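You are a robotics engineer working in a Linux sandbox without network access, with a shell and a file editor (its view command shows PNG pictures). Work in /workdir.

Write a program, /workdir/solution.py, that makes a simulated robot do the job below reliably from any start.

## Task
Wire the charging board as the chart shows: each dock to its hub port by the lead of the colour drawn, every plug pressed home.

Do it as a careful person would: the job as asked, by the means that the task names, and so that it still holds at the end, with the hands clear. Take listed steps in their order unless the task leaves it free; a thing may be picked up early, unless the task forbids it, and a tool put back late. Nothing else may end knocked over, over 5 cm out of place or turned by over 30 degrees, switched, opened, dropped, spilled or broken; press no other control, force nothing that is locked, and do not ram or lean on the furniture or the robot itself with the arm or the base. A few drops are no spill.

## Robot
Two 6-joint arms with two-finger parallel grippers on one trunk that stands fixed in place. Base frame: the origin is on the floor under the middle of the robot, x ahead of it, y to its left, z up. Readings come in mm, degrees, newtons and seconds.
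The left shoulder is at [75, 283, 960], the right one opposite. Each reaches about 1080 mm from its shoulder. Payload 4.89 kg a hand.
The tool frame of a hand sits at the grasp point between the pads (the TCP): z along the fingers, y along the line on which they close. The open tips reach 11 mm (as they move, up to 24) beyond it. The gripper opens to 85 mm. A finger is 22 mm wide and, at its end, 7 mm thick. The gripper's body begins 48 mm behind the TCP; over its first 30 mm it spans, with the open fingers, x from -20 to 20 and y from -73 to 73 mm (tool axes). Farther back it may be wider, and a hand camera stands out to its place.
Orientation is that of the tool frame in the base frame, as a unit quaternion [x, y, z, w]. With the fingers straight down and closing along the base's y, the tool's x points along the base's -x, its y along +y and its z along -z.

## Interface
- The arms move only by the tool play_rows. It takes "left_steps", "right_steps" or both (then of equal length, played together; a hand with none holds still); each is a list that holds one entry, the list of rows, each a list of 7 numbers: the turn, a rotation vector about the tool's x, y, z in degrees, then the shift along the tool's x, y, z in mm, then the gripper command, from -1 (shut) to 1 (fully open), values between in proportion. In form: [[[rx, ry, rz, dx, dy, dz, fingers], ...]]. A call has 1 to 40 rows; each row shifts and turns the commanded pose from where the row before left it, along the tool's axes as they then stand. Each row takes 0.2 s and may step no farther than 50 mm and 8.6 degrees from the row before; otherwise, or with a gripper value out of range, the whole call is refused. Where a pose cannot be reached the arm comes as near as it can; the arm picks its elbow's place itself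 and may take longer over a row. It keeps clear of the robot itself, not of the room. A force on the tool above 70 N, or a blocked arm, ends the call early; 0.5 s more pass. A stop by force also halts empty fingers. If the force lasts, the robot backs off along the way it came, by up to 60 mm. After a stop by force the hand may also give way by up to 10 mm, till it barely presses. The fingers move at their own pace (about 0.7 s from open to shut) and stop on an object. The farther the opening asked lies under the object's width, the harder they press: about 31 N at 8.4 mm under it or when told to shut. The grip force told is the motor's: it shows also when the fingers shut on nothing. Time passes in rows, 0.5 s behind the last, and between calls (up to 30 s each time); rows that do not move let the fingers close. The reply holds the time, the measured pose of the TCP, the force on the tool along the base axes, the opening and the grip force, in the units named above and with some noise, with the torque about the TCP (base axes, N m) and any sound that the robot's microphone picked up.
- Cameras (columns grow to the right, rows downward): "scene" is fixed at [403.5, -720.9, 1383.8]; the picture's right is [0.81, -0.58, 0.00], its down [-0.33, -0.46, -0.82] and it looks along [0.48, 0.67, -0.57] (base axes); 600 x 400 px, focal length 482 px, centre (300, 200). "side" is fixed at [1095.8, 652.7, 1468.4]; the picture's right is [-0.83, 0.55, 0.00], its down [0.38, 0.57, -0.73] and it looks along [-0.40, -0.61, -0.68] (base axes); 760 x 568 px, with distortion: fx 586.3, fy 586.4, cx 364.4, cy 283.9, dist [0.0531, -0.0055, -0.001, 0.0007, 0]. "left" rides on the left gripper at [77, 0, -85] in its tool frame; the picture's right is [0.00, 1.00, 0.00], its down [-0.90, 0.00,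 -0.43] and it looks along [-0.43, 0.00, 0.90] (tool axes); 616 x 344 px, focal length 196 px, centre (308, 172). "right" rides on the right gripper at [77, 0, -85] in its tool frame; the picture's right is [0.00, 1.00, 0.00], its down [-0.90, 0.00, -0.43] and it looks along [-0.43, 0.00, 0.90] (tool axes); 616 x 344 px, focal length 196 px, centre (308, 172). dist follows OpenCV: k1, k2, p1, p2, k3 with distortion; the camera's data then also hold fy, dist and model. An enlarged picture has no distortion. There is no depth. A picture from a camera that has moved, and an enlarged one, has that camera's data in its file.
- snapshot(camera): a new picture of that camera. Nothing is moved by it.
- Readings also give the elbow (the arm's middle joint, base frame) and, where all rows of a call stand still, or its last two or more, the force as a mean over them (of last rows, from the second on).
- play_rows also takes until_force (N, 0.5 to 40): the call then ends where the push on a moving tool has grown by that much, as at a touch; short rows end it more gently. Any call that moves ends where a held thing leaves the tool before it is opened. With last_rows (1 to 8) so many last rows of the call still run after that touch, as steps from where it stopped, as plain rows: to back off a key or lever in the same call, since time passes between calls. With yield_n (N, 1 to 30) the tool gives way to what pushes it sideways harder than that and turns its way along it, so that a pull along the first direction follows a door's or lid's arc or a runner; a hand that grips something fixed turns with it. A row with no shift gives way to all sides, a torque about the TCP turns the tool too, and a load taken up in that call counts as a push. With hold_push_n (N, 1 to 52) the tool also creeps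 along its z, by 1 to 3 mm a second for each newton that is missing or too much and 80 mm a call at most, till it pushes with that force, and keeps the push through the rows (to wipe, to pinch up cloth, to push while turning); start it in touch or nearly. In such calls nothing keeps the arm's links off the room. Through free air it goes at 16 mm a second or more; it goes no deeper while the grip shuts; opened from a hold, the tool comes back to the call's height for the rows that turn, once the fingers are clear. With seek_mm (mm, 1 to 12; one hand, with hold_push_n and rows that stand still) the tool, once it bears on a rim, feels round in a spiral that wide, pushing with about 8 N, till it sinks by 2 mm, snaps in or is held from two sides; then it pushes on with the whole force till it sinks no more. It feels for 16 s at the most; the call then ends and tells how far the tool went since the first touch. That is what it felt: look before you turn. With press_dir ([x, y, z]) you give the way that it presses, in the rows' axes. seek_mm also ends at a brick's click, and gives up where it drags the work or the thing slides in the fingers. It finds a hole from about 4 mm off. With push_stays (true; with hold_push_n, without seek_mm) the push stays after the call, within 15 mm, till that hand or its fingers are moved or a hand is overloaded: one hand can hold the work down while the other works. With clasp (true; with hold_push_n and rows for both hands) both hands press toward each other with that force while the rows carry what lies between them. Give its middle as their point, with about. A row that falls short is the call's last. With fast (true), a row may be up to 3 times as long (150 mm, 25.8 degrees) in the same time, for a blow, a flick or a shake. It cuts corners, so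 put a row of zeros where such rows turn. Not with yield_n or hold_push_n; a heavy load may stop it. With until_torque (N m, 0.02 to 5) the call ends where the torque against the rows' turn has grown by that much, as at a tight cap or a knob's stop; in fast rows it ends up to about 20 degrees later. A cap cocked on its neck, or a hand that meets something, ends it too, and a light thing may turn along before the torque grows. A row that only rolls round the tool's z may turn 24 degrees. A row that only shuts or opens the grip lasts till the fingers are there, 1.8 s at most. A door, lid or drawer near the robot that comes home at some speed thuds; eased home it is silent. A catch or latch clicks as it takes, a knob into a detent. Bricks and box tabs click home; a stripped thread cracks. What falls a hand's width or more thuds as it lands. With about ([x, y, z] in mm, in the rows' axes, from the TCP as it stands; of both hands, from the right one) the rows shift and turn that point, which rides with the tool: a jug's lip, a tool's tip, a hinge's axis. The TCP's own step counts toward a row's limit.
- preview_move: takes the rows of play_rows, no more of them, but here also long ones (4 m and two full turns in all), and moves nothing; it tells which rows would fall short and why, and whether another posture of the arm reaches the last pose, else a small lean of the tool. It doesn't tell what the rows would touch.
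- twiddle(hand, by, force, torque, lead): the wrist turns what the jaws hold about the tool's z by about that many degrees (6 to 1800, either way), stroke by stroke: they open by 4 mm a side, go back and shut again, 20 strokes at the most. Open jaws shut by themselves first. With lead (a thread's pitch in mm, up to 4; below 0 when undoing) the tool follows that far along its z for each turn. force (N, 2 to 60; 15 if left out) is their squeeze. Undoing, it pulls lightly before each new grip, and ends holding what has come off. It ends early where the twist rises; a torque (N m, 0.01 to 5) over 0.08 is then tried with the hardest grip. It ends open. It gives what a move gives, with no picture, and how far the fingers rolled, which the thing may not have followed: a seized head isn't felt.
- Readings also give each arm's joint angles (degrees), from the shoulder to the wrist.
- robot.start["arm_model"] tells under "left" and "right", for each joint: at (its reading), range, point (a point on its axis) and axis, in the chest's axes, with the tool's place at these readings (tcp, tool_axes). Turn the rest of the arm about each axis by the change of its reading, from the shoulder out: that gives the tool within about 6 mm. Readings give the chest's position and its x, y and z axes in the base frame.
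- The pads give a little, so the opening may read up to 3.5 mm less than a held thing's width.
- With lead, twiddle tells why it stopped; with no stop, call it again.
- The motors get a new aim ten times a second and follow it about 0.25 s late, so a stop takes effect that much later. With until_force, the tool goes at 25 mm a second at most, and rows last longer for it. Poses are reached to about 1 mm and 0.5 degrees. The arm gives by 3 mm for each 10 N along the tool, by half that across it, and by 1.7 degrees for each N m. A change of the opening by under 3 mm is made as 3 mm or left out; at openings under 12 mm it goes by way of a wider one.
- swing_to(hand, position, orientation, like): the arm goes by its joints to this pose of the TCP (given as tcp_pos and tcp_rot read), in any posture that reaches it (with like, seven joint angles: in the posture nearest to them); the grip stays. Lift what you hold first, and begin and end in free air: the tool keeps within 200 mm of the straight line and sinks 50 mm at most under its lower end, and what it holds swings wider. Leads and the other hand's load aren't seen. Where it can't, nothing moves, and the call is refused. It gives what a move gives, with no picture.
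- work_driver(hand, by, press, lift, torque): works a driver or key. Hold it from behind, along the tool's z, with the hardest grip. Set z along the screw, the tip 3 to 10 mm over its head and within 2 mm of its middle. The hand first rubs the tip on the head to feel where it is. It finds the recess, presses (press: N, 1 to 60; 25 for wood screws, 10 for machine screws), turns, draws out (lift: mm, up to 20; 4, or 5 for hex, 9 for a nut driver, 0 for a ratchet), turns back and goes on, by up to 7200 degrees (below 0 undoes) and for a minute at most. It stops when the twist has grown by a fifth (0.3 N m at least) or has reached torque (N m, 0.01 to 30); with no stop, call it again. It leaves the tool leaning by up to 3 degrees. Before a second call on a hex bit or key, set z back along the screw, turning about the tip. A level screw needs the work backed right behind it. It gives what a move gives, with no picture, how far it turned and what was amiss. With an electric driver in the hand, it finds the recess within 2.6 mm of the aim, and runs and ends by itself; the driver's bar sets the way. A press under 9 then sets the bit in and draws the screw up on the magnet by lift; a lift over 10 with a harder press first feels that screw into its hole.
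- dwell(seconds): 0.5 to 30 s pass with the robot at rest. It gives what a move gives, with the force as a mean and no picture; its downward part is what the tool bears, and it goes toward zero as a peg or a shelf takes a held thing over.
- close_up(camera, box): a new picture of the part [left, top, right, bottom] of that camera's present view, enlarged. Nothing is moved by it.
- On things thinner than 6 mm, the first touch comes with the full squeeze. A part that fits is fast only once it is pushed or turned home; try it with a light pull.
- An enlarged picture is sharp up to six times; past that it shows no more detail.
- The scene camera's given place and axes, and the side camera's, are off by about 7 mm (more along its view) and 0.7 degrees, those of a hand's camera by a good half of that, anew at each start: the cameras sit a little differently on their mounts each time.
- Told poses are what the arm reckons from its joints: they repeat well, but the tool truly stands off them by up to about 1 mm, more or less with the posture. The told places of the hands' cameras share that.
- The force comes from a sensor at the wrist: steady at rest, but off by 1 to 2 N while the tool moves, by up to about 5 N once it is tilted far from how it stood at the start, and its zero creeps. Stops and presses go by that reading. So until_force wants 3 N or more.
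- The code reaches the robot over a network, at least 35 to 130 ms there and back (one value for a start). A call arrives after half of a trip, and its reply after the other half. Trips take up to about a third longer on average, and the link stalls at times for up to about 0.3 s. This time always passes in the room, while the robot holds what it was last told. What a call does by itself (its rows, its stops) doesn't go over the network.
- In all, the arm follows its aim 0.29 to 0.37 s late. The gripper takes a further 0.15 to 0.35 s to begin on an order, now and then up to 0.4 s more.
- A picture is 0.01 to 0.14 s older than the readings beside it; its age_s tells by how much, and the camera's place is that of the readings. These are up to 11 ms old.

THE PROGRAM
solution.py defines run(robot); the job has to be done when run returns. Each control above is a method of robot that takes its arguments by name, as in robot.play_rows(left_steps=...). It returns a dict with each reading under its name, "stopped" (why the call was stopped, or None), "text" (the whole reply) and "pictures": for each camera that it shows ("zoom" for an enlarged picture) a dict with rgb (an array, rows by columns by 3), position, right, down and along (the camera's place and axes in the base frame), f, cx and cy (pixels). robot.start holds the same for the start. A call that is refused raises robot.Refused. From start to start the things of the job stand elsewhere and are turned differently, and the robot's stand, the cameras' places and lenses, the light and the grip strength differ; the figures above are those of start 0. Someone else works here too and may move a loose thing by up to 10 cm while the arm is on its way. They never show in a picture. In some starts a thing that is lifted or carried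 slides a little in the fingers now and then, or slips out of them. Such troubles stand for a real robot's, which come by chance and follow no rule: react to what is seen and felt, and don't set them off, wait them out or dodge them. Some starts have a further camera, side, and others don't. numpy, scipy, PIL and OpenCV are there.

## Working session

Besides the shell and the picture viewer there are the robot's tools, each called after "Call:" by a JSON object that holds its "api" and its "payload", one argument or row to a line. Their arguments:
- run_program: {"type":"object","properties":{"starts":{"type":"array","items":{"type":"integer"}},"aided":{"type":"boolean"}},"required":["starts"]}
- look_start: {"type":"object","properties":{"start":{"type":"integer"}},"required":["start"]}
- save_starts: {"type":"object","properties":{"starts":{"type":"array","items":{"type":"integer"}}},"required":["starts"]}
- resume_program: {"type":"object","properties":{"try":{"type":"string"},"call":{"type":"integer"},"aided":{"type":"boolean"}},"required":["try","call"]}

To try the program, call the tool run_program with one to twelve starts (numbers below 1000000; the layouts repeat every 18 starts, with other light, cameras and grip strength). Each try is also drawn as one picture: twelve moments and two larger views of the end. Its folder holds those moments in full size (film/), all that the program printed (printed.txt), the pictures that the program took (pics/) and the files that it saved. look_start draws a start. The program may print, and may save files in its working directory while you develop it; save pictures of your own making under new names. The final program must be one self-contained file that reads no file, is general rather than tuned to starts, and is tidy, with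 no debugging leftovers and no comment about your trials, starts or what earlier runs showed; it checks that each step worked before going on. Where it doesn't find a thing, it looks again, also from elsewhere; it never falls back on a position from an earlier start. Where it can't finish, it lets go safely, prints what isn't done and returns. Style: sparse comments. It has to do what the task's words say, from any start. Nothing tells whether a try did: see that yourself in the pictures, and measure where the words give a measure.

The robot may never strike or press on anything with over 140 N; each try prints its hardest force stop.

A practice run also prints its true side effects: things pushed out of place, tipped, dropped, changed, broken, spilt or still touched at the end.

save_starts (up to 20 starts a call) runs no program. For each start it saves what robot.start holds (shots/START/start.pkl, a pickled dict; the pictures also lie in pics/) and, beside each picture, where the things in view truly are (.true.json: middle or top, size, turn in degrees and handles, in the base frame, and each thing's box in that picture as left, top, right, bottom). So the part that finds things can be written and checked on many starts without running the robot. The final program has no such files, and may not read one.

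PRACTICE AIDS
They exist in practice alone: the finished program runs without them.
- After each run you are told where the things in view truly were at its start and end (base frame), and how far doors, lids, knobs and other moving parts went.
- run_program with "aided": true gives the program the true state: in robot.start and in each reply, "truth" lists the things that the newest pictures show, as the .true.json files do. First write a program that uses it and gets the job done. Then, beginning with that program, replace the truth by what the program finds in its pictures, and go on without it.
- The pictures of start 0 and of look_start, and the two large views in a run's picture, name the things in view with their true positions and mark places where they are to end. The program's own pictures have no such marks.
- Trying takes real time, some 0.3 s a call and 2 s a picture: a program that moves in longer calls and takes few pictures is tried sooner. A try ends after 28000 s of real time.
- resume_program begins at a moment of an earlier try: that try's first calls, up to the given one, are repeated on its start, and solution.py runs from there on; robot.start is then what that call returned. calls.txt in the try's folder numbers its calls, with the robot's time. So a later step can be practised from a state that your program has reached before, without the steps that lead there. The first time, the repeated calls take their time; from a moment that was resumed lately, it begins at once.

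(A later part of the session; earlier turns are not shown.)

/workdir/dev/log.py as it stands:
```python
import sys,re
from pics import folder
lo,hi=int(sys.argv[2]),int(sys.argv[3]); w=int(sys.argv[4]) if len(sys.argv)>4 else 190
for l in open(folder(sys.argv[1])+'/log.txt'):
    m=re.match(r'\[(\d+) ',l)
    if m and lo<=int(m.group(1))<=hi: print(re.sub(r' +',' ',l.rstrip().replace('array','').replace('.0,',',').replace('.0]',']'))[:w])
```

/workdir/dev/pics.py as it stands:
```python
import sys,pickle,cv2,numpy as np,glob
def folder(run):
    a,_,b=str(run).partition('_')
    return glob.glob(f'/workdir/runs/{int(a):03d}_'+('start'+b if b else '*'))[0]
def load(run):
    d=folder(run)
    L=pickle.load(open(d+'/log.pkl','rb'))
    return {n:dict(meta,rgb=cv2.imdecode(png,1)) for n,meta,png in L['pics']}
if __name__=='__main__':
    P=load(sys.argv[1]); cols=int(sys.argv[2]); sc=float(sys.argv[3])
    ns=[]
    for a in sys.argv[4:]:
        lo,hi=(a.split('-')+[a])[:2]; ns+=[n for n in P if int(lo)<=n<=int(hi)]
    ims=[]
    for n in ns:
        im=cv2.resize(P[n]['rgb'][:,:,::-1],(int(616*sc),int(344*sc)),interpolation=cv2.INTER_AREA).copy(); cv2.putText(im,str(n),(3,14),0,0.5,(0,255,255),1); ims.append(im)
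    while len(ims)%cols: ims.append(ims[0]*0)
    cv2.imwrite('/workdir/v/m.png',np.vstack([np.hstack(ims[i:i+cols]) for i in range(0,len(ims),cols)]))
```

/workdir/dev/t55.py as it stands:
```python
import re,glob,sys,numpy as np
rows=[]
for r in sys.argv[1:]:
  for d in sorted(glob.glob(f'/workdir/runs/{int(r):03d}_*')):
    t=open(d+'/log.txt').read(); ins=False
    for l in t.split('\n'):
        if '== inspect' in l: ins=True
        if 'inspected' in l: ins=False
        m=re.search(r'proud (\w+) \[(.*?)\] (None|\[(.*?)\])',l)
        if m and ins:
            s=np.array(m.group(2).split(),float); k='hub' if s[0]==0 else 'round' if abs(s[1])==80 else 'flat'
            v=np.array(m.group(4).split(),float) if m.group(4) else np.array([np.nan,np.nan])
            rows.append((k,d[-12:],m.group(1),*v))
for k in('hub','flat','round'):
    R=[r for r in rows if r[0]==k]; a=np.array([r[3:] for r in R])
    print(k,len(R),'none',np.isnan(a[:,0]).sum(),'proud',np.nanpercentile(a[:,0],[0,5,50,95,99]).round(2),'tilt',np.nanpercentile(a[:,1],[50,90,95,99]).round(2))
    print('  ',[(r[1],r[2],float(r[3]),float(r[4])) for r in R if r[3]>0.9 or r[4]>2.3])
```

Call:
{"api": "run_program", "payload": {
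  "starts": [366,367,368,369,370,371,372,373,374,375,376,377]
}}

```text
start 366: the program ran to its end; ended at 685 s after 292 calls; force stops 0; side effects: none; picture: runs/047_start366/film.png
truly, at the start (base frame, mm): red lead middle [659.0, -455.0, 742.0]; red plug middle [650.0, -357.0, 744.0], turned -8.0 degrees; red plug middle [692.0, -363.0, 744.0], turned -8.0 degrees; green lead middle [584.0, 321.0, 742.0]; green plug middle [594.0, 223.0, 744.0], turned -162.0 degrees; green plug middle [634.0, 236.0, 745.0], turned -162.0 degrees; blue lead middle [786.0, -430.0, 742.0]; blue plug middle [781.0, -333.0, 744.0], turned -10.0 degrees; blue plug middle [822.0, -340.0, 744.0], turned -10.0 degrees; orange lead middle [955.0, 265.0, 742.0]; orange plug middle [897.0, 187.0, 744.0], turned 156.0 degrees; orange plug middle [935.0, 169.0, 745.0], turned 156.0 degrees; purple lead middle [831.0, 267.0, 742.0]; purple plug middle [808.0, 172.0, 744.0], turned 179.0 degrees; purple plug middle [850.0, 171.0, 744.0], turned 179.0 degrees
truly, at the end (base frame, mm): red lead middle [749.0, 32.0, 827.0]; red plug middle [714.0, -18.0, 796.0], turned 90.0 degrees; red plug middle [815.0, 100.0, 796.0], turned 90.0 degrees; green lead middle [767.0, 2.0, 879.0]; green plug middle [714.0, 24.0, 796.0], turned -92.0 degrees; green plug middle [815.0, 20.0, 796.0], turned 0.0 degrees; blue lead middle [798.0, -144.0, 835.0]; blue plug middle [714.0, -144.0, 796.0], turned 90.0 degrees; blue plug middle [815.0, -60.0, 796.0], turned -90.0 degrees; orange lead middle [786.0, -64.0, 822.0]; orange plug middle [714.0, -60.0, 796.0], turned 90.0 degrees; orange plug middle [815.0, -140.0, 796.0], turned 0.0 degrees; purple lead middle [757.0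, -150.0, 833.0]; purple plug middle [715.0, -102.0, 796.0], turned 89.0 degrees; purple plug middle [815.0, -220.0, 796.0], turned 90.0 degrees
[145 342s] == let_hang right green
all leads are home
[292 685s] END pics 95 cpu 44

start 367: the program ran to its end; ended at 643 s after 276 calls; force stops 0; side effects: none; picture: runs/047_start367/film.png
truly, at the start (base frame, mm): red lead middle [581.0, -422.0, 742.0]; red plug middle [598.0, -326.0, 744.0], turned -23.0 degrees; red plug middle [637.0, -342.0, 744.0], turned -23.0 degrees; green lead middle [542.0, 251.0, 742.0]; green plug middle [554.0, 154.0, 744.0], turned -161.0 degrees; green plug middle [593.0, 167.0, 745.0], turned -161.0 degrees; blue lead middle [911.0, -392.0, 742.0]; blue plug middle [846.0, -320.0, 744.0], turned 29.0 degrees; blue plug middle [883.0, -299.0, 744.0], turned 29.0 degrees; orange lead middle [854.0, 270.0, 742.0]; orange plug middle [841.0, 173.0, 744.0], turned -176.0 degrees; orange plug middle [883.0, 176.0, 745.0], turned -176.0 degrees; purple lead middle [665.0, 272.0, 742.0]; purple plug middle [678.0, 176.0, 744.0], turned -160.0 degrees; purple plug middle [717.0, 191.0, 744.0], turned -160.0 degrees
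truly, at the end (base frame, mm): red lead middle [700.0, 32.0, 827.0]; red plug middle [664.0, -18.0, 796.0], turned 90.0 degrees; red plug middle [765.0, 100.0, 796.0], turned 90.0 degrees; green lead middle [715.0, 32.0, 880.0]; green plug middle [664.0, 24.0, 796.0], turned -89.0 degrees; green plug middle [765.0, 20.0, 796.0], turned 0.0 degrees; blue lead middle [731.0, -134.0, 826.0]; blue plug middle [665.0, -144.0, 796.0], turned -89.0 degrees; blue plug middle [765.0, -60.0, 796.0], turned 91.0 degrees; orange lead middle [736.0, -66.0, 836.0]; orange plug middle [664.0, -60.0, 796.0], turned 90.0 degrees; orange plug middle [765.0, -141.0, 796.0], turned 0.0 degrees; purple lead middle [706.0, -149.0, 834.0]; purple plug middle [664.0, -102.0, 796.0], turned 90.0 degrees; purple plug middle [765.0, -220.0, 796.0], turned 90.0 degrees
[53 136s] == regrip right blue
all leads are home
[276 643s] END pics 89 cpu 41

start 368: the program ran to its end; ended at 789 s after 318 calls; force stops 0; side effects: none; picture: runs/047_start368/film.png
truly, at the start (base frame, mm): red lead middle [679.0, -324.0, 742.0]; red plug middle [659.0, -227.0, 744.0], turned 0.0 degrees; red plug middle [701.0, -231.0, 744.0], turned -1.0 degrees; green lead middle [612.0, 347.0, 742.0]; green plug middle [566.0, 260.0, 744.0], turned 164.0 degrees; green plug middle [606.0, 248.0, 745.0], turned 164.0 degrees; blue lead middle [757.0, -371.0, 742.0]; blue plug middle [762.0, -273.0, 744.0], turned -13.0 degrees; blue plug middle [797.0, -285.0, 744.0], turned -15.0 degrees; orange lead middle [816.0, 405.0, 743.0]; orange plug middle [843.0, 307.0, 744.0], turned -158.0 degrees; orange plug middle [860.0, 326.0, 745.0], turned -165.0 degrees; purple lead middle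 [769.0, 409.0, 743.0]; purple plug middle [719.0, 332.0, 744.0], turned 169.0 degrees; purple plug middle [763.0, 306.0, 744.0], turned 166.0 degrees
truly, at the end (base frame, mm): red lead middle [704.0, 128.0, 833.0]; red plug middle [664.0, 82.0, 796.0], turned 89.0 degrees; red plug middle [765.0, 200.0, 797.0], turned 90.0 degrees; green lead middle [727.0, 172.0, 818.0]; green plug middle [664.0, 124.0, 796.0], turned 91.0 degrees; green plug middle [765.0, 120.0, 796.0], turned -90.0 degrees; blue lead middle [748.0, -44.0, 833.0]; blue plug middle [664.0, -44.0, 796.0], turned 89.0 degrees; blue plug middle [765.0, 40.0, 796.0], turned -90.0 degrees; orange lead middle [733.0, 27.0, 839.0]; orange plug middle [664.0, 40.0, 796.0], turned -89.0 degrees; orange plug middle [765.0, -40.0, 796.0], turned 91.0 degrees; purple lead middle [708.0, -49.0, 835.0]; purple plug middle [664.0, -2.0, 796.0], turned 90.0 degrees; purple plug middle [765.0, -120.0, 796.0], turned 89.0 degrees
[208 508s] == regrip left red
[223 528s] !! setback the red plug needs a new grip
[223 528s] == let_hang left red
all leads are home
[318 789s] END pics 100 cpu 45

start 369: the program ran to its end; ended at 649 s after 285 calls; force stops 0; side effects: none; picture: runs/047_start369/film.png
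truly, at the start (base frame, mm): red lead middle [556.0, -484.0, 742.0]; red plug middle [504.0, -402.0, 744.0], turned 19.0 degrees; red plug middle [544.0, -388.0, 744.0], turned 19.0 degrees; green lead middle [503.0, 135.0, 746.0]; green plug middle [456.0, 50.0, 744.0], turned 160.0 degrees; green plug middle [496.0, 36.0, 745.0], turned 160.0 degrees; blue lead middle [672.0, -449.0, 742.0]; blue plug middle [683.0, -352.0, 744.0], turned -19.0 degrees; blue plug middle [722.0, -367.0, 744.0], turned -19.0 degrees; orange lead middle [793.0, 169.0, 742.0]; orange plug middle [794.0, 71.0, 744.0], turned -167.0 degrees; orange plug middle [835.0, 80.0, 745.0], turned -167.0 degrees; purple lead middle [525.0, 225.0, 742.0]; purple plug middle [532.0, 128.0, 744.0], turned -163.0 degrees; purple plug middle [572.0, 141.0, 744.0], turned -163.0 degrees
truly, at the end (base frame, mm): red lead middle [607.0, -21.0, 835.0]; red plug middle [564.0, -68.0, 796.0], turned 90.0 degrees; red plug middle [665.0, 50.0, 796.0], turned 91.0 degrees; green lead middle [635.0, 14.0, 827.0]; green plug middle [564.0, -26.0, 796.0], turned 90.0 degrees; green plug middle [665.0, -30.0, 796.0], turned -91.0 degrees; blue lead middle [648.0, -194.0, 834.0]; blue plug middle [564.0, -194.0, 796.0], turned 90.0 degrees; blue plug middle [665.0, -110.0, 796.0], turned -90.0 degrees; orange lead middle [635.0, -124.0, 843.0]; orange plug middle [564.0, -110.0, 796.0], turned -91.0 degrees; orange plug middle [665.0, -190.0, 796.0], turned 90.0 degrees; purple lead middle [607.0, -199.0, 833.0]; purple plug middle [564.0, -152.0, 796.0], turned 90.0 degrees; purple plug middle [665.0, -270.0, 796.0], turned 90.0 degrees
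[106 277s] == regrip left orange
[171 411s] == regrip left green
all leads are home
[285 648s] END pics 90 cpu 38

start 370: the program ran to its end; ended at 641 s after 273 calls; force stops 0; side effects: none; picture: runs/047_start370/film.png
truly, at the start (base frame, mm): red lead middle [483.0, -349.0, 742.0]; red plug middle [509.0, -255.0, 744.0], turned -28.0 degrees; red plug middle [546.0, -275.0, 744.0], turned -28.0 degrees; green lead middle [545.0, 370.0, 742.0]; green plug middle [493.0, 287.0, 744.0], turned 160.0 degrees; green plug middle [532.0, 273.0, 745.0], turned 160.0 degrees; blue lead middle [662.0, -381.0, 742.0]; blue plug middle [690.0, -287.0, 744.0], turned -30.0 degrees; blue plug middle [726.0, -308.0, 744.0], turned -30.0 degrees; orange lead middle [778.0, 319.0, 742.0]; orange plug middle [763.0, 222.0, 744.0], turned -177.0 degrees; orange plug middle [805.0, 224.0, 745.0], turned -177.0 degrees; purple lead middle [644.0, 333.0, 742.0]; purple plug middle [612.0, 241.0, 744.0], turned 174.0 degrees; purple plug middle [654.0, 236.0, 744.0], turned 174.0 degrees
truly, at the end (base frame, mm): red lead middle [650.0, 81.0, 827.0]; red plug middle [614.0, 32.0, 796.0], turned 91.0 degrees; red plug middle [715.0, 150.0, 796.0], turned 90.0 degrees; green lead middle [666.0, 88.0, 877.0]; green plug middle [615.0, 74.0, 796.0], turned -90.0 degrees; green plug middle [715.0, 70.0, 796.0], turned 0.0 degrees; blue lead middle [697.0, -94.0, 837.0]; blue plug middle [614.0, -94.0, 796.0], turned 89.0 degrees; blue plug middle [715.0, -10.0, 796.0], turned -90.0 degrees; orange lead middle [686.0, -14.0, 824.0]; orange plug middle [614.0, -10.0, 796.0], turned 90.0 degrees; orange plug middle [715.0, -90.0, 796.0], turned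 1.0 degrees; purple lead middle [656.0, -100.0, 836.0]; purple plug middle [614.0, -52.0, 796.0], turned 90.0 degrees; purple plug middle [715.0, -170.0, 796.0], turned 90.0 degrees
all leads are home
[273 641s] END pics 88 cpu 40

start 371: the program ran to its end; ended at 685 s after 295 calls; force stops 0; side effects: none; picture: runs/047_start371/film.png
truly, at the start (base frame, mm): red lead middle [647.0, -482.0, 742.0]; red plug middle [596.0, -399.0, 744.0], turned 19.0 degrees; red plug middle [636.0, -385.0, 744.0], turned 19.0 degrees; green lead middle [657.0, 276.0, 743.0]; green plug middle [620.0, 186.0, 744.0], turned 170.0 degrees; green plug middle [661.0, 177.0, 745.0], turned 172.0 degrees; blue lead middle [779.0, -461.0, 742.0]; blue plug middle [784.0, -364.0, 744.0], turned -16.0 degrees; blue plug middle [825.0, -376.0, 744.0], turned -16.0 degrees; orange lead middle [953.0, 151.0, 742.0]; orange plug middle [935.0, 55.0, 744.0], turned -178.0 degrees; orange plug middle [977.0, 56.0, 745.0], turned -178.0 degrees; purple lead middle [711.0, 302.0, 743.0]; purple plug middle [728.0, 210.0, 744.0], turned -157.0 degrees; purple plug middle [767.0, 220.0, 744.0], turned -156.0 degrees
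truly, at the end (base frame, mm): red lead middle [749.0, -18.0, 827.0]; red plug middle [714.0, -68.0, 796.0], turned 90.0 degrees; red plug middle [815.0, 50.0, 796.0], turned 90.0 degrees; green lead middle [766.0, -42.0, 880.0]; green plug middle [714.0, -26.0, 796.0], turned -91.0 degrees; green plug middle [815.0, -30.0, 796.0], turned 0.0 degrees; blue lead middle [799.0, -194.0, 829.0]; blue plug middle [714.0, -194.0, 796.0], turned 90.0 degrees; blue plug middle [815.0, -110.0, 796.0], turned -90.0 degrees; orange lead middle [782.0, -124.0, 843.0]; orange plug middle [713.0, -110.0, 796.0], turned -90.0 degrees; orange plug middle [815.0, -190.0, 796.0], turned 90.0 degrees; purple lead middle [757.0, -199.0, 834.0]; purple plug middle [714.0, -152.0, 796.0], turned 90.0 degrees; purple plug middle [815.0, -270.0, 796.0], turned 90.0 degrees
[112 280s] == regrip right orange
[148 348s] == let_hang right green
[220 530s] == regrip left red
all leads are home
[295 685s] END pics 94 cpu 43

start 372: the program ran to its end; ended at 646 s after 291 calls; force stops 0; side effects: none; picture: runs/047_start372/film.png
truly, at the start (base frame, mm): red lead middle [487.0, -443.0, 742.0]; red plug middle [515.0, -350.0, 744.0], turned -29.0 degrees; red plug middle [552.0, -370.0, 744.0], turned -29.0 degrees; green lead middle [509.0, 231.0, 742.0]; green plug middle [511.0, 133.0, 744.0], turned -167.0 degrees; green plug middle [552.0, 142.0, 745.0], turned -167.0 degrees; blue lead middle [875.0, -443.0, 742.0]; blue plug middle [803.0, -378.0, 744.0], turned 35.0 degrees; blue plug middle [837.0, -354.0, 744.0], turned 35.0 degrees; orange lead middle [726.0, 285.0, 742.0]; orange plug middle [729.0, 187.0, 744.0], turned -166.0 degrees;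 orange plug middle [770.0, 198.0, 745.0], turned -166.0 degrees; purple lead middle [650.0, 288.0, 742.0]; purple plug middle [638.0, 192.0, 744.0], turned -175.0 degrees; purple plug middle [680.0, 196.0, 744.0], turned -175.0 degrees
truly, at the end (base frame, mm): red lead middle [650.0, -18.0, 827.0]; red plug middle [614.0, -68.0, 796.0], turned 90.0 degrees; red plug middle [715.0, 50.0, 796.0], turned 90.0 degrees; green lead middle [667.0, -48.0, 878.0]; green plug middle [614.0, -26.0, 796.0], turned -91.0 degrees; green plug middle [715.0, -30.0, 796.0], turned 0.0 degrees; blue lead middle [682.0, -183.0, 825.0]; blue plug middle [614.0, -194.0, 796.0], turned -90.0 degrees; blue plug middle [715.0, -110.0, 796.0], turned 90.0 degrees; orange lead middle [687.0, -115.0, 832.0]; orange plug middle [614.0, -110.0, 796.0], turned 90.0 degrees; orange plug middle [715.0, -190.0, 796.0], turned 0.0 degrees; purple lead middle [657.0, -199.0, 835.0]; purple plug middle [614.0, -152.0, 796.0], turned 90.0 degrees; purple plug middle [715.0, -270.0, 796.0], turned 90.0 degrees
[66 155s] == regrip left blue
[151 337s] == let_hang right green
all leads are home
[291 646s] END pics 93 cpu 39

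start 373: the program ran to its end; ended at 668 s after 286 calls; force stops 0; side effects: none; picture: runs/047_start373/film.png
truly, at the start (base frame, mm): red lead middle [601.0, -284.0, 742.0]; red plug middle [555.0, -199.0, 744.0], turned 16.0 degrees; red plug middle [595.0, -187.0, 744.0], turned 16.0 degrees; green lead middle [599.0, 447.0, 742.0]; green plug middle [605.0, 349.0, 744.0], turned -164.0 degrees; green plug middle [646.0, 360.0, 746.0], turned -164.0 degrees; blue lead middle [694.0, -294.0, 742.0]; blue plug middle [687.0, -197.0, 744.0], turned -9.0 degrees; blue plug middle [729.0, -204.0, 744.0], turned -9.0 degrees; orange lead middle [832.0, 437.0, 742.0]; orange plug middle [781.0, 353.0, 744.0], turned 161.0 degrees; orange plug middle [821.0, 340.0, 745.0], turned 161.0 degrees; purple lead middle [656.0, 338.0, 743.0]; purple plug middle [605.0, 267.0, 744.0], turned -147.0 degrees; purple plug middle [640.0, 290.0, 744.0], turned -147.0 degrees
truly, at the end (base frame, mm): red lead middle [700.0, 130.0, 826.0]; red plug middle [664.0, 82.0, 796.0], turned 90.0 degrees; red plug middle [765.0, 200.0, 796.0], turned 90.0 degrees; green lead middle [718.0, 95.0, 876.0]; green plug middle [665.0, 124.0, 796.0], turned -90.0 degrees; green plug middle [765.0, 120.0, 796.0], turned 0.0 degrees; blue lead middle [748.0, -44.0, 834.0]; blue plug middle [664.0, -44.0, 796.0], turned 90.0 degrees; blue plug middle [765.0, 40.0, 796.0], turned -90.0 degrees; orange lead middle [737.0, 37.0, 821.0]; orange plug middle [664.0, 40.0, 796.0], turned 90.0 degrees; orange plug middle [765.0, -40.0, 796.0], turned 0.0 degrees; purple lead middle [734.0, -45.0, 847.0]; purple plug middle [664.0, -2.0, 796.0], turned 90.0 degrees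; purple plug middle [765.0, -120.0, 796.0], turned -90.0 degrees
[145 334s] == let_hang right green
all leads are home
[286 668s] END pics 92 cpu 42

start 374: the program ran to its end; ended at 700 s after 301 calls; force stops 0; side effects: none; picture: runs/047_start374/film.png
truly, at the start (base frame, mm): red lead middle [516.0, -296.0, 742.0]; red plug middle [544.0, -203.0, 744.0], turned -29.0 degrees; red plug middle [581.0, -223.0, 744.0], turned -29.0 degrees; green lead middle [466.0, 479.0, 743.0]; green plug middle [480.0, 383.0, 745.0], turned -161.0 degrees; green plug middle [512.0, 392.0, 745.0], turned -163.0 degrees; blue lead middle [820.0, -256.0, 742.0]; blue plug middle [765.0, -176.0, 744.0], turned 22.0 degrees; blue plug middle [804.0, -160.0, 744.0], turned 22.0 degrees; orange lead middle [699.0, 497.0, 742.0]; orange plug middle [733.0, 405.0, 744.0], turned -147.0 degrees; orange plug middle [768.0, 428.0, 745.0], turned -147.0 degrees; purple lead middle [493.0, 419.0, 743.0]; purple plug middle [534.0, 332.0, 744.0], turned -148.0 degrees; purple plug middle [567.0, 355.0, 744.0], turned -143.0 degrees
truly, at the end (base frame, mm): red lead middle [649.0, 182.0, 827.0]; red plug middle [614.0, 132.0, 796.0], turned 90.0 degrees; red plug middle [715.0, 250.0, 796.0], turned 90.0 degrees; green lead middle [664.0, 185.0, 878.0]; green plug middle [614.0, 174.0, 796.0], turned -89.0 degrees; green plug middle [715.0, 170.0, 796.0], turned 0.0 degrees; blue lead middle [680.0, 18.0, 812.0]; blue plug middle [614.0, 6.0, 796.0], turned -90.0 degrees; blue plug middle [715.0, 90.0, 796.0], turned 90.0 degrees; orange lead middle [685.0, 84.0, 822.0]; orange plug middle [614.0, 90.0, 796.0], turned 90.0 degrees; orange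 plug middle [715.0, 10.0, 796.0], turned 0.0 degrees; purple lead middle [650.0, -26.0, 849.0]; purple plug middle [614.0, 48.0, 796.0], turned 90.0 degrees; purple plug middle [715.0, -70.0, 796.0], turned -91.0 degrees
[146 336s] == let_hang right green
[159 362s] == let_hang right green
all leads are home
[301 700s] END pics 96 cpu 41

start 375: the program ran to its end; ended at 696 s after 295 calls; force stops 0; side effects: none; picture: runs/047_start375/film.png
truly, at the start (base frame, mm): red lead middle [617.0, -270.0, 742.0]; red plug middle [557.0, -193.0, 744.0], turned 26.0 degrees; red plug middle [595.0, -175.0, 744.0], turned 26.0 degrees; green lead middle [515.0, 293.0, 742.0]; green plug middle [551.0, 202.0, 744.0], turned -146.0 degrees; green plug middle [586.0, 225.0, 745.0], turned -146.0 degrees; blue lead middle [648.0, -352.0, 743.0]; blue plug middle [673.0, -258.0, 745.0], turned -29.0 degrees; blue plug middle [710.0, -279.0, 744.0], turned -25.0 degrees; orange lead middle [928.0, 256.0, 742.0]; orange plug middle [889.0, 166.0, 744.0], turned 169.0 degrees; orange plug middle [931.0, 158.0, 745.0], turned 169.0 degrees; purple lead middle [698.0, 401.0, 742.0]; purple plug middle [696.0, 304.0, 744.0], turned -169.0 degrees; purple plug middle [737.0, 313.0, 744.0], turned -169.0 degrees
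truly, at the end (base frame, mm): red lead middle [700.0, 81.0, 826.0]; red plug middle [664.0, 32.0, 796.0], turned 90.0 degrees; red plug middle [765.0, 150.0, 796.0], turned 90.0 degrees; green lead middle [716.0, 86.0, 878.0]; green plug middle [664.0, 74.0, 796.0], turned -91.0 degrees; green plug middle [765.0, 70.0, 796.0], turned 0.0 degrees; blue lead middle [748.0, -94.0, 834.0]; blue plug middle [664.0, -94.0, 796.0], turned 90.0 degrees; blue plug middle [765.0, -10.0, 796.0], turned -90.0 degrees; orange lead middle [693.0, -73.0, 858.0]; orange plug middle [664.0, -10.0, 796.0], turned 90.0 degrees; orange plug middle [765.0, -91.0, 796.0], turned 0.0 degrees; purple lead middle [705.0, -100.0, 834.0]; purple plug middle [664.0, -52.0, 796.0], turned 90.0 degrees; purple plug middle [765.0, -170.0, 796.0], turned 90.0 degrees
[92 213s] !! setback the orange plug is not where it was
[103 235s] == let_hang left orange
all leads are home
[295 696s] END pics 95 cpu 45

start 376: the program ran to its end; ended at 682 s after 289 calls; force stops 0; side effects: none; picture: runs/047_start376/film.png
truly, at the start (base frame, mm): red lead middle [615.0, -393.0, 742.0]; red plug middle [618.0, -295.0, 744.0], turned -14.0 degrees; red plug middle [658.0, -306.0, 744.0], turned -14.0 degrees; green lead middle [623.0, 334.0, 742.0]; green plug middle [584.0, 252.0, 744.0], turned 152.0 degrees; green plug middle [621.0, 232.0, 745.0], turned 152.0 degrees; blue lead middle [900.0, -328.0, 742.0]; blue plug middle [848.0, -246.0, 744.0], turned 20.0 degrees; blue plug middle [888.0, -232.0, 744.0], turned 20.0 degrees; orange lead middle [881.0, 319.0, 742.0]; orange plug middle [827.0, 237.0, 744.0], turned 159.0 degrees; orange plug middle [866.0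, 222.0, 745.0], turned 159.0 degrees; purple lead middle [675.0, 374.0, 742.0]; purple plug middle [661.0, 278.0, 744.0], turned -176.0 degrees; purple plug middle [703.0, 281.0, 744.0], turned -176.0 degrees
truly, at the end (base frame, mm): red lead middle [720.0, 79.0, 810.0]; red plug middle [664.0, 32.0, 796.0], turned 90.0 degrees; red plug middle [765.0, 150.0, 796.0], turned 90.0 degrees; green lead middle [716.0, 24.0, 855.0]; green plug middle [664.0, 74.0, 796.0], turned -89.0 degrees; green plug middle [765.0, 70.0, 796.0], turned 0.0 degrees; blue lead middle [731.0, -83.0, 824.0]; blue plug middle [664.0, -94.0, 796.0], turned -89.0 degrees; blue plug middle [765.0, -10.0, 796.0], turned 91.0 degrees; orange lead middle [736.0, -14.0, 828.0]; orange plug middle [664.0, -10.0, 796.0], turned 90.0 degrees; orange plug middle [765.0, -90.0, 796.0], turned 0.0 degrees; purple lead middle [705.0, -101.0, 835.0]; purple plug middle [664.0, -52.0, 796.0], turned 90.0 degrees; purple plug middle [765.0, -171.0, 797.0], turned 90.0 degrees
[261 642s] == regrip right purple
all leads are home
[289 682s] END pics 92 cpu 41

start 377: the program ran to its end; ended at 688 s after 300 calls; force stops 0; side effects: none; picture: runs/047_start377/film.png
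truly, at the start (base frame, mm): red lead middle [582.0, -394.0, 742.0]; red plug middle [542.0, -305.0, 744.0], turned 11.0 degrees; red plug middle [584.0, -297.0, 744.0], turned 11.0 degrees; green lead middle [463.0, 305.0, 742.0]; green plug middle [460.0, 207.0, 744.0], turned -169.0 degrees; green plug middle [501.0, 215.0, 745.0], turned -169.0 degrees; blue lead middle [710.0, -382.0, 742.0]; blue plug middle [657.0, -300.0, 744.0], turned 20.0 degrees; blue plug middle [696.0, -286.0, 744.0], turned 20.0 degrees; orange lead middle [855.0, 242.0, 742.0]; orange plug middle [797.0, 163.0, 744.0], turned 156.0 degrees; orange plug middle [835.0, 146.0, 745.0], turned 156.0 degrees; purple lead middle [619.0, 386.0, 742.0]; purple plug middle [623.0, 289.0, 744.0], turned -165.0 degrees; purple plug middle [663.0, 300.0, 744.0], turned -166.0 degrees
truly, at the end (base frame, mm): red lead middle [598.0, 83.0, 828.0]; red plug middle [564.0, 32.0, 796.0], turned 90.0 degrees; red plug middle [665.0, 150.0, 796.0], turned 90.0 degrees; green lead middle [613.0, 85.0, 878.0]; green plug middle [563.0, 74.0, 796.0], turned -90.0 degrees; green plug middle [665.0, 70.0, 796.0], turned 0.0 degrees; blue lead middle [631.0, -83.0, 825.0]; blue plug middle [564.0, -94.0, 796.0], turned -89.0 degrees; blue plug middle [665.0, -10.0, 796.0], turned 90.0 degrees; orange lead middle [636.0, -14.0, 832.0]; orange plug middle [564.0, -10.0, 796.0], turned 90.0 degrees; orange plug middle [665.0, -90.0, 796.0], turned 0.0 degrees; purple lead middle [608.0, -100.0, 835.0]; purple plug middle [564.0, -52.0, 796.0], turned 90.0 degrees; purple plug middle [665.0, -170.0, 796.0], turned 90.0 degrees
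[146 343s] == let_hang right green
[159 368s] == let_hang right green
all leads are home
[300 688s] END pics 96 cpu 41
```

```bash
cd /workdir; python dev/log.py 47_368 195 260 190 | cut -c1-220; echo ------; python dev/log.py 47_376 250 292 190 | cut -c1-220
```

```text
[196 474s] socket [101. 160. 0.] off [-0.11 -0.75 0. ] score 0.56
[197 474s] socket [101. 160. 0.] off [ 0.47 -0.15 0. ] score 0.83
[197 474s] fit 2 red 8 moved [-0.36 0.81 0.71 -0.08 18.04 -0.61] score 0.67 cov 1.00 [764.1 198.51 817.51] tilt 18.1 []
[197 474s] left open 8.3 33.0 grip [ 5.67 -1.29 18.18] slant 17.0 over -3.9 fit 11
[200 478s] push 11 True nudge [ 0.87 0.26 -0. ] tool [764.6 198.9 819.6] err [ 2.05 -1.38 0. ] F [0.3, -0.5, 1.1] tip [-0.09 0.08 -0.84]
[200 478s] == seek left red
[201 485s] felt stopped in row 2 (left hand): it sank and bears again, or is held from two sides; the commanded pose is now the measured one
[201 485s] sought 3 tip [ 0.55 -1.41 -1.31]
[203 486s] socket [101. 160. 0.] off [ 0.19 -0.29 0. ] score 0.61
[204 486s] socket [101. 160. 0.] off [ 0.3 -0.15 0. ] score 0.87
[204 486s] fit 2 red 8 moved [-0.91 0.24 0.52 -0.01 6.14 0.03] score 0.39 cov 1.00 [763.64 199.26 816.18] tilt 6.0 []
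[204 486s] left open 8.3 32.7 grip [ 5.91 -1.54 17.16] slant 10.9 over -3.3 fit 10
[207 490s] push 11 True nudge [-0.25 0.16 0. ] tool [764.8 196.7 819.5] err [0.61 0.04 0. ] F [0.4, -0.6, 0.4] tip [-0.14 0.17 0.14]
[207 490s] == seek left red
[208 508s] sought 4 tip [ 0.13 -3.19 -2.08]
[208 508s] == regrip left red
[211 512s] shut 8.3
[212 512s] fit 1 red 8 moved [-0.46 0.45 -0.46 -0. -0.24 0. ] score 0.74 cov 0.95
[212 512s] left open 8.3 33.0 grip [ 2.51 -0.45 16.74] slant 35.8 over -0.1 fit 10
[213 514s] push 22 True nudge 0 tool [764.2 203.1 814.5] err [ 1.34 -0.46 0. ] F [-2.6, 2.2, 2.9] tip [ 1.13 -3.46 -2.01]
[214 516s] push 24 True nudge 0 tool [764.2 203.3 814.5] err [ 1.34 -0.26 0. ] F [-2, 1.9, 1.2] tip [ 1.13 -3.47 -1.97]
[215 516s] fit 1 red 8 moved [-6.51 -0.55 -0.17 0.68 -0.87 0.95] score 0.76 cov 0.97
[215 516s] proud red [101. 160. 0.] [6.51 0.96]
[217 517s] socket [101. 160. 0.] off [-0.15 -0.92 0. ] score 0.53
[218 517s] socket [101. 160. 0.] off [ 0.49 -0.19 0. ] score 0.82
[218 517s] fit 2 red 8 moved [ 0. -0. 0. -0. 0. 0.] score 0.00 cov 0.99 [765.3 198.63 815.92] tilt 0.6 []
[218 517s] left open 8.3 32.9 grip [ 2.51 -0.45 16.74] slant 35.8 over -0.1 fit 00
[218 517s] fit 1 red 8 moved [-0.18 0.1 -0.18 -0. -0.14 0.01] score 0.72 cov 0.98
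[218 517s] left open 8.3 32.9 grip [ 2.25 -0.55 16.7 ] slant 35.9 over 0.0 fit 10
[221 520s] push 11 True nudge [-0.27 -0.32 0. ] tool [764.4 207.2 817. ] err [ 2.74 -0.92 0. ] F [0.9, 0, 0] tip [ 1.04 -0.2 0.84]
[221 520s] == seek left red
[222 526s] felt stopped in row 2 (left hand): it sank and bears again, or is held from two sides; the commanded pose is now the measured one
[222 526s] sought 5 tip [ 0.99 -3.76 -1.39]
[223 528s] !! setback the red plug needs a new grip
[223 528s] == let_hang left red
[227 565s] == take_hanging right red
[232 578s] find_plugs [(13, ([688.23, 15.07, 990.22]), 133, ([-0.89, -0.15]), 0.92, 0.7)] []
[232 578s] options [(14, 8, 0, [-51, 45, -26]), (40, 8, np.float64(0.45), [-50, 40, -14]), (68, 8, np.float64(0.91), [-51, 36, -2])]
[235 583s] fit 1 red 8 moved [-0.01 -0.25 -0.94 -0.03 0.1 -0.1 ] score 0.98 cov 1.00
[237 586s] shut 8.3
[238 586s] fit 1 red 8 moved [ 0. 0.93 0.27 -0.01 -0.08 0.06] score 0.81 cov 1.00
[238 586s] left open 8.3 32.1 grip [ 4.58 -0.93 18.94] slant 35.0 over -3.2 fit 11
[238 586s] == plug_in left red
[239 599s] stance left cost 10 yaw -90 watch [-10. 50. -0.]
[241 619s] socket [101. 160. 0.] off [ 0.09 -0.65 0. ] score 0.93
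[242 619s] socket [101. 160. 0.] off [0.01 0.2 0. ] score 0.90
[242 619s] fit 2 red 8 moved [-0.2 0.37 -0.25 0.01 1.16 -0.06] score 0.89 cov 1.00 [763.01 198.34 816.17] tilt 1.3 []
[242 619s] left open 8.3 31.9 grip [ 4.26 -1.3 18.92] slant 33.8 over -3.0 fit 11
[245 623s] push 11 True nudge [-0.15 0.46 0. ] tool [764.9 206.6 818. ] err [ 0.73 -0.19 0. ] F [0.9, 0.1, 0.7] tip [ 0.41 0.54 -1.5 ]
[245 623s] == seek left red
[246 628s] felt stopped in row 2 (left hand): it sank and bears again, or is held from two sides; the commanded pose is now the measured one
[246 628s] sought 3 tip [ 0.05 -0.16 -3.58]
[247 630s] ~ heard: snap
[247 630s] push 22 True nudge 0 tool [763.5 206.7 812.7] err [0.3 0.1 0. ] F [1.6, -0.3, 1.5] tip [ 0.3 -0. -6.69]
[248 632s] push 24 True nudge 0 tool [763.5 207. 812.5] err [0.3 0.4 0. ] F [0.8, 0.1, 3.5] tip [ 0.3 -0.13 -6.8 ]
[250 635s] == plug_in right red
[250 635s] stance right cost 66 yaw 0 watch [-68. 50. 0.]
[252 639s] socket [ 0. 42. 0.] off [ 0.61 -0.13 0. ] score 0.95
[253 639s] socket [ 0. 42. 0.] off [ 0.6 -0.7 0. ] score 0.88
[253 639s] fit 2 red 17 moved [-1.73 -1.19 -0.05 0.01 -0.04 0.14] score 0.71 cov 1.00 [664.82 81.41 821.87] tilt 0.3 []
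[253 639s] right open 16.6 32.8 grip [-6.32 0.66 23.69] slant 34.9 over -1.8 fit 11
[256 643s] push 11 True nudge [-0.36 -0.1 -0. ] tool [645.1 82.4 817. ] err [0. 0. 0.] F [1.1, 1.2, -2.7] tip [ 0.74 -0.07 -3.54]
[257 645s] ~ heard: snap
[257 645s] push 22 True nudge 0 tool [645.1 82.3 811.3] err [ 0. -0.1 0. ] F [1.3, 1.1, -0.1] tip [ 0.74 0.17 -9.23]
[258 647s] push 24 True nudge 0 tool [645. 82.5 811.1] err [-0.1 0.1 0. ] F [1.9, 1.2, 0.5] tip [ 0.88 0.26 -9.31]
------
[250 584s] shut 8.4
[251 584s] fit 1 purple 8 moved [-0.03 0.28 -1.58 -0.01 -0.1 0.05] score 0.84 cov 0.94
[251 584s] right open 8.4 37.7 grip [ 5.06 -0.28 20.21] slant 35.7 over -4.5 fit 11
[251 584s] == plug_in right purple
[252 598s] stance right cost 10 yaw 90 watch [10. 50. 0.]
[254 617s] socket [ 101. -160. 0.] off [0.1 0.2 0. ] score 0.93
[255 617s] socket [ 101. -160. 0.] off [0.95 0.02 0. ] score 0.92
[255 617s] fit 2 purple 8 moved [ 0.44 -0.99 -1.42 0.01 -0.05 -0.07] score 0.72 cov 0.89 [ 766.09 -169.63 817.87] tilt 0.4 []
[255 617s] right open 8.4 37.8 grip [ 4.16 0.7 21.4 ] slant 35.7 over -4.9 fit 11
[258 621s] push 11 True nudge [-0.5 0.12 -0. ] tool [ 764.7 -179.8 821.1] err [0. 0. 0.] F [0.6, -0.6, 0.9] tip [ 0.42 0.13 -0.96]
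[258 621s] == seek right purple
[259 638s] sought 3 tip [ 0.19 -0.44 -3.23]
[260 640s] ~ heard: snap
[260 640s] push 22 True nudge 0 tool [ 765.3 -182.1 815.2] err [ 0.1 -0.5 0. ] F [0.8, 0.1, 0.8] tip [ 0.35 -0.78 -6.49]
[261 642s] push 24 True nudge 0 tool [ 765.3 -182.5 815.1] err [ 0.1 -0.9 0. ] F [0.1, 0, 3.1] tip [ 0.46 -0.73 -6.46]
[261 642s] == regrip right purple
[264 646s] shut 8.4
[265 646s] fit 1 purple 8 moved [-0.04 -0.24 -0.02 0. -0.17 -0.03] score 0.82 cov 0.86
[265 646s] right open 8.4 37.4 grip [ 4.8 0.24 20.87] slant 35.4 over -4.9 fit 11
[266 648s] push 22 True nudge 0 tool [ 764.9 -181.8 815. ] err [ 0.32 -0.69 0. ] F [-0.2, 1, 3.3] tip [ 0.71 -0.72 -6.53]
[267 650s] push 24 True nudge 0 tool [ 765.2 -182.3 815.3] err [ 0.62 -1.19 0. ] F [-0.1, 1.4, 2.8] tip [ 0.85 -1.04 -6.18]
[269 654s] == plug_in left purple
[269 654s] stance left cost 79 yaw 0 watch [68. 50. -0.]
[271 657s] socket [ 0. -42. 0.] off [0.93 0.24 0. ] score 0.95
[272 657s] socket [ 0. -42. 0.] off [-0.29 -1.37 0. ] score 0.64
[272 657s] fit 2 purple 17 moved [-0.18 1.13 -0.37 0.01 -0.72 -0.17] score 0.61 cov 1.00 [662.46 -53.95 818.04] tilt 0.8 []
[272 657s] left open 16.8 38.1 grip [-5.48 -0.89 25.25] slant 35.9 over -3.3 fit 11
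[275 661s] push 11 True nudge [-0.37 -0.23 0. ] tool [644.5 -51.8 817.9] err [-0.94 -0.03 0. ] F [2.4, 1.3, -2.2] tip [ 0.64 0.16 -4.57]
[276 663s] ~ heard: snap
[276 663s] push 22 True nudge 0 tool [644.8 -51.7 813.3] err [-0.64 0.07 0. ] F [2.9, 2.3, -0.1] tip [ 0.78 0.2 -9.25]
[277 665s] push 24 True nudge 0 tool [644.6 -51.7 813.1] err [-0.84 0.07 0. ] F [3.6, 2, 0.1] tip [ 0.99 0.27 -9.24]
[279 668s] == inspect
[281 672s] fit 1 red 13 moved [ 0.52 0.07 -0.13 -0.18 -0.68 0.04] score 0.80 cov 1.00
[281 672s] proud red [101. 160. 0.] [-0.52 0.04]
[281 672s] fit 1 green 11 moved [ 0.65 -0.63 -0.09 0.6 -0.42 0.55] score 0.55 cov 0.91
[281 672s] proud green [101. 80. 0.] [-0.64 0.56]
[283 674s] fit 1 red 17 moved [ 0.13 -0.75 -0.05 0.06 -0.25 0.7 ] score 0.88 cov 1.00
[283 674s] proud red [ 0. 42. 0.] [-0.13 0.7 ]
[283 674s] fit 1 green 17 moved [ 0.23 -0.65 -0.08 -0.21 -0.46 0.41] score 0.85 cov 1.00
[283 674s] proud green [ 0. 84. 0.] [-0.23 0.41]
[283 674s] fit 1 orange 17 moved [ 0.21 -0.31 -0.16 0.42 -0.75 0.25] score 0.88 cov 1.00
[283 674s] proud orange [0. 0. 0.] [-0.21 0.25]
[283 674s] fit 1 purple 17 moved [ 0.12 -0.1 -0.18 0.07 -0.86 -0.03] score 0.85 cov 1.00
[283 674s] proud purple [ 0. -42. 0.] [-0.12 0.03]
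[285 677s] fit 1 blue 17 moved [ 0.38 0.39 -0.18 -0.42 -0.89 0.19] score 0.86 cov 1.00
[285 677s] proud blue [ 0. -84. 0.] [-0.38 0.19]
[287 679s] fit 1 orange 11 moved [ 0.08 -0.59 -0.01 -0.48 -0.03 1.25] score 0.65 cov 1.00
[287 679s] proud orange [101. -80. 0.] [-0.08 1.25]
[287 679s] fit 1 blue 13 moved [ 0.81 0.16 -0.01 -0.16 0. 0.34] score 0.62 cov 0.91
[287 679s] proud blue [101. 0. 0.] [-0.81 0.34]
[287 679s] fit 1 purple 13 moved [ 0.62 0.61 0.01 -0.05 0.02 -1.69] score 0.75 cov 1.00
[287 679s] proud purple [ 101. -160. 0.] [-0.62 1.69]
[287 679s] inspected [('red', 'home', 'home'), ('orange', 'home', 'home'), ('green', 'home', 'home'), ('blue', 'home', 'home'), ('purple', 'home', 'home')]
[289 682s] END pics 92 cpu 41
```

```bash
cd /workdir; ls dev | tr '\n' ' '; grep -l -i "drop\|slip" dev/*.py | tr '\n' ' '; echo; python dev/t55.py 47 | tail -15; python dev/t57.py 47 | tail
```

```text
_resume.py boards.pkl build.sh charts.pkl e1.py e2.py e3.py e4.py e40.py e41.py e42.py e5.py e6.py e60.py e61.py e62.py ed.py film.py h.py hsv.pkl kin.py lib0.py log.py mont.py old25 old_p1.txt old_p2.txt old_p3.txt p1_base.py p2_cell.py p3_before34.txt p3_job.py p9_debug.py pics.py resume.py sum.sh t1.py t10.py t11.py t12.py t13.py t2.py t20.py t21.py t22.py t23.py t24.py t25.py t26.py t27.py t3.py t30.py t31.py t32.py t33.py t34.py t35.py t4.py t40.py t5.py t50.py t51.py t52.py t53.py t54.py t55.py t56.py t57.py t58.py t59.py t6.py t60.py t61.py t62.py t63.py t64.py t65.py t66.py t7.py t8.py t9.py track.py x0.pkl x1.py x2.py x3.py x4.py x_common.py x_film.py x_film2.py x_film3.py x_hoist.py x_prev.py x_regrip.py x_seek.py x_settle.py dev/e41.py dev/e60.py dev/p3_job.py 
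hub 60 none 0 proud [-1.16 -0.64 -0.16  0.2   0.49] tilt [0.25 0.6  0.7  0.73]
   []
flat 39 none 4 proud [-0.91 -0.8  -0.28  0.41  0.76] tilt [0.27 0.77 0.92 1.45]
   [('047_start369', 'red', 0.93, 0.04)]
round 24 none 0 proud [-1.11 -0.64 -0.26  0.44  0.69] tilt [0.48 1.53 2.06 2.77]
   [('047_start367', 'orange', 0.44, 2.96)]
hub seek 0 57 [-4.6  -2.33 -0.44  0.08  0.45] [('047_start369', 163, 'green', np.float64(0.4))]
hub seek 1 3 [-1.45 -1.36 -1.01 -0.67 -0.59] []
flat seek 0 30 [-4.26 -0.92 -0.33 -0.1   0.11] []
flat seek 1 7 [-2.72 -1.42  0.23  2.75  5.03] [('047_start368', 193, 'red', np.float64(5.0)), ('047_start371', 210, 'red', np.float64(1.2)), ('047_start376', 251, 'purple', np.float64(0.8))]
round seek 0 24 [-1.13 -0.74 -0.33  0.    0.31] [('047_start369', 97, 'orange', np.float64(0.3))]
```

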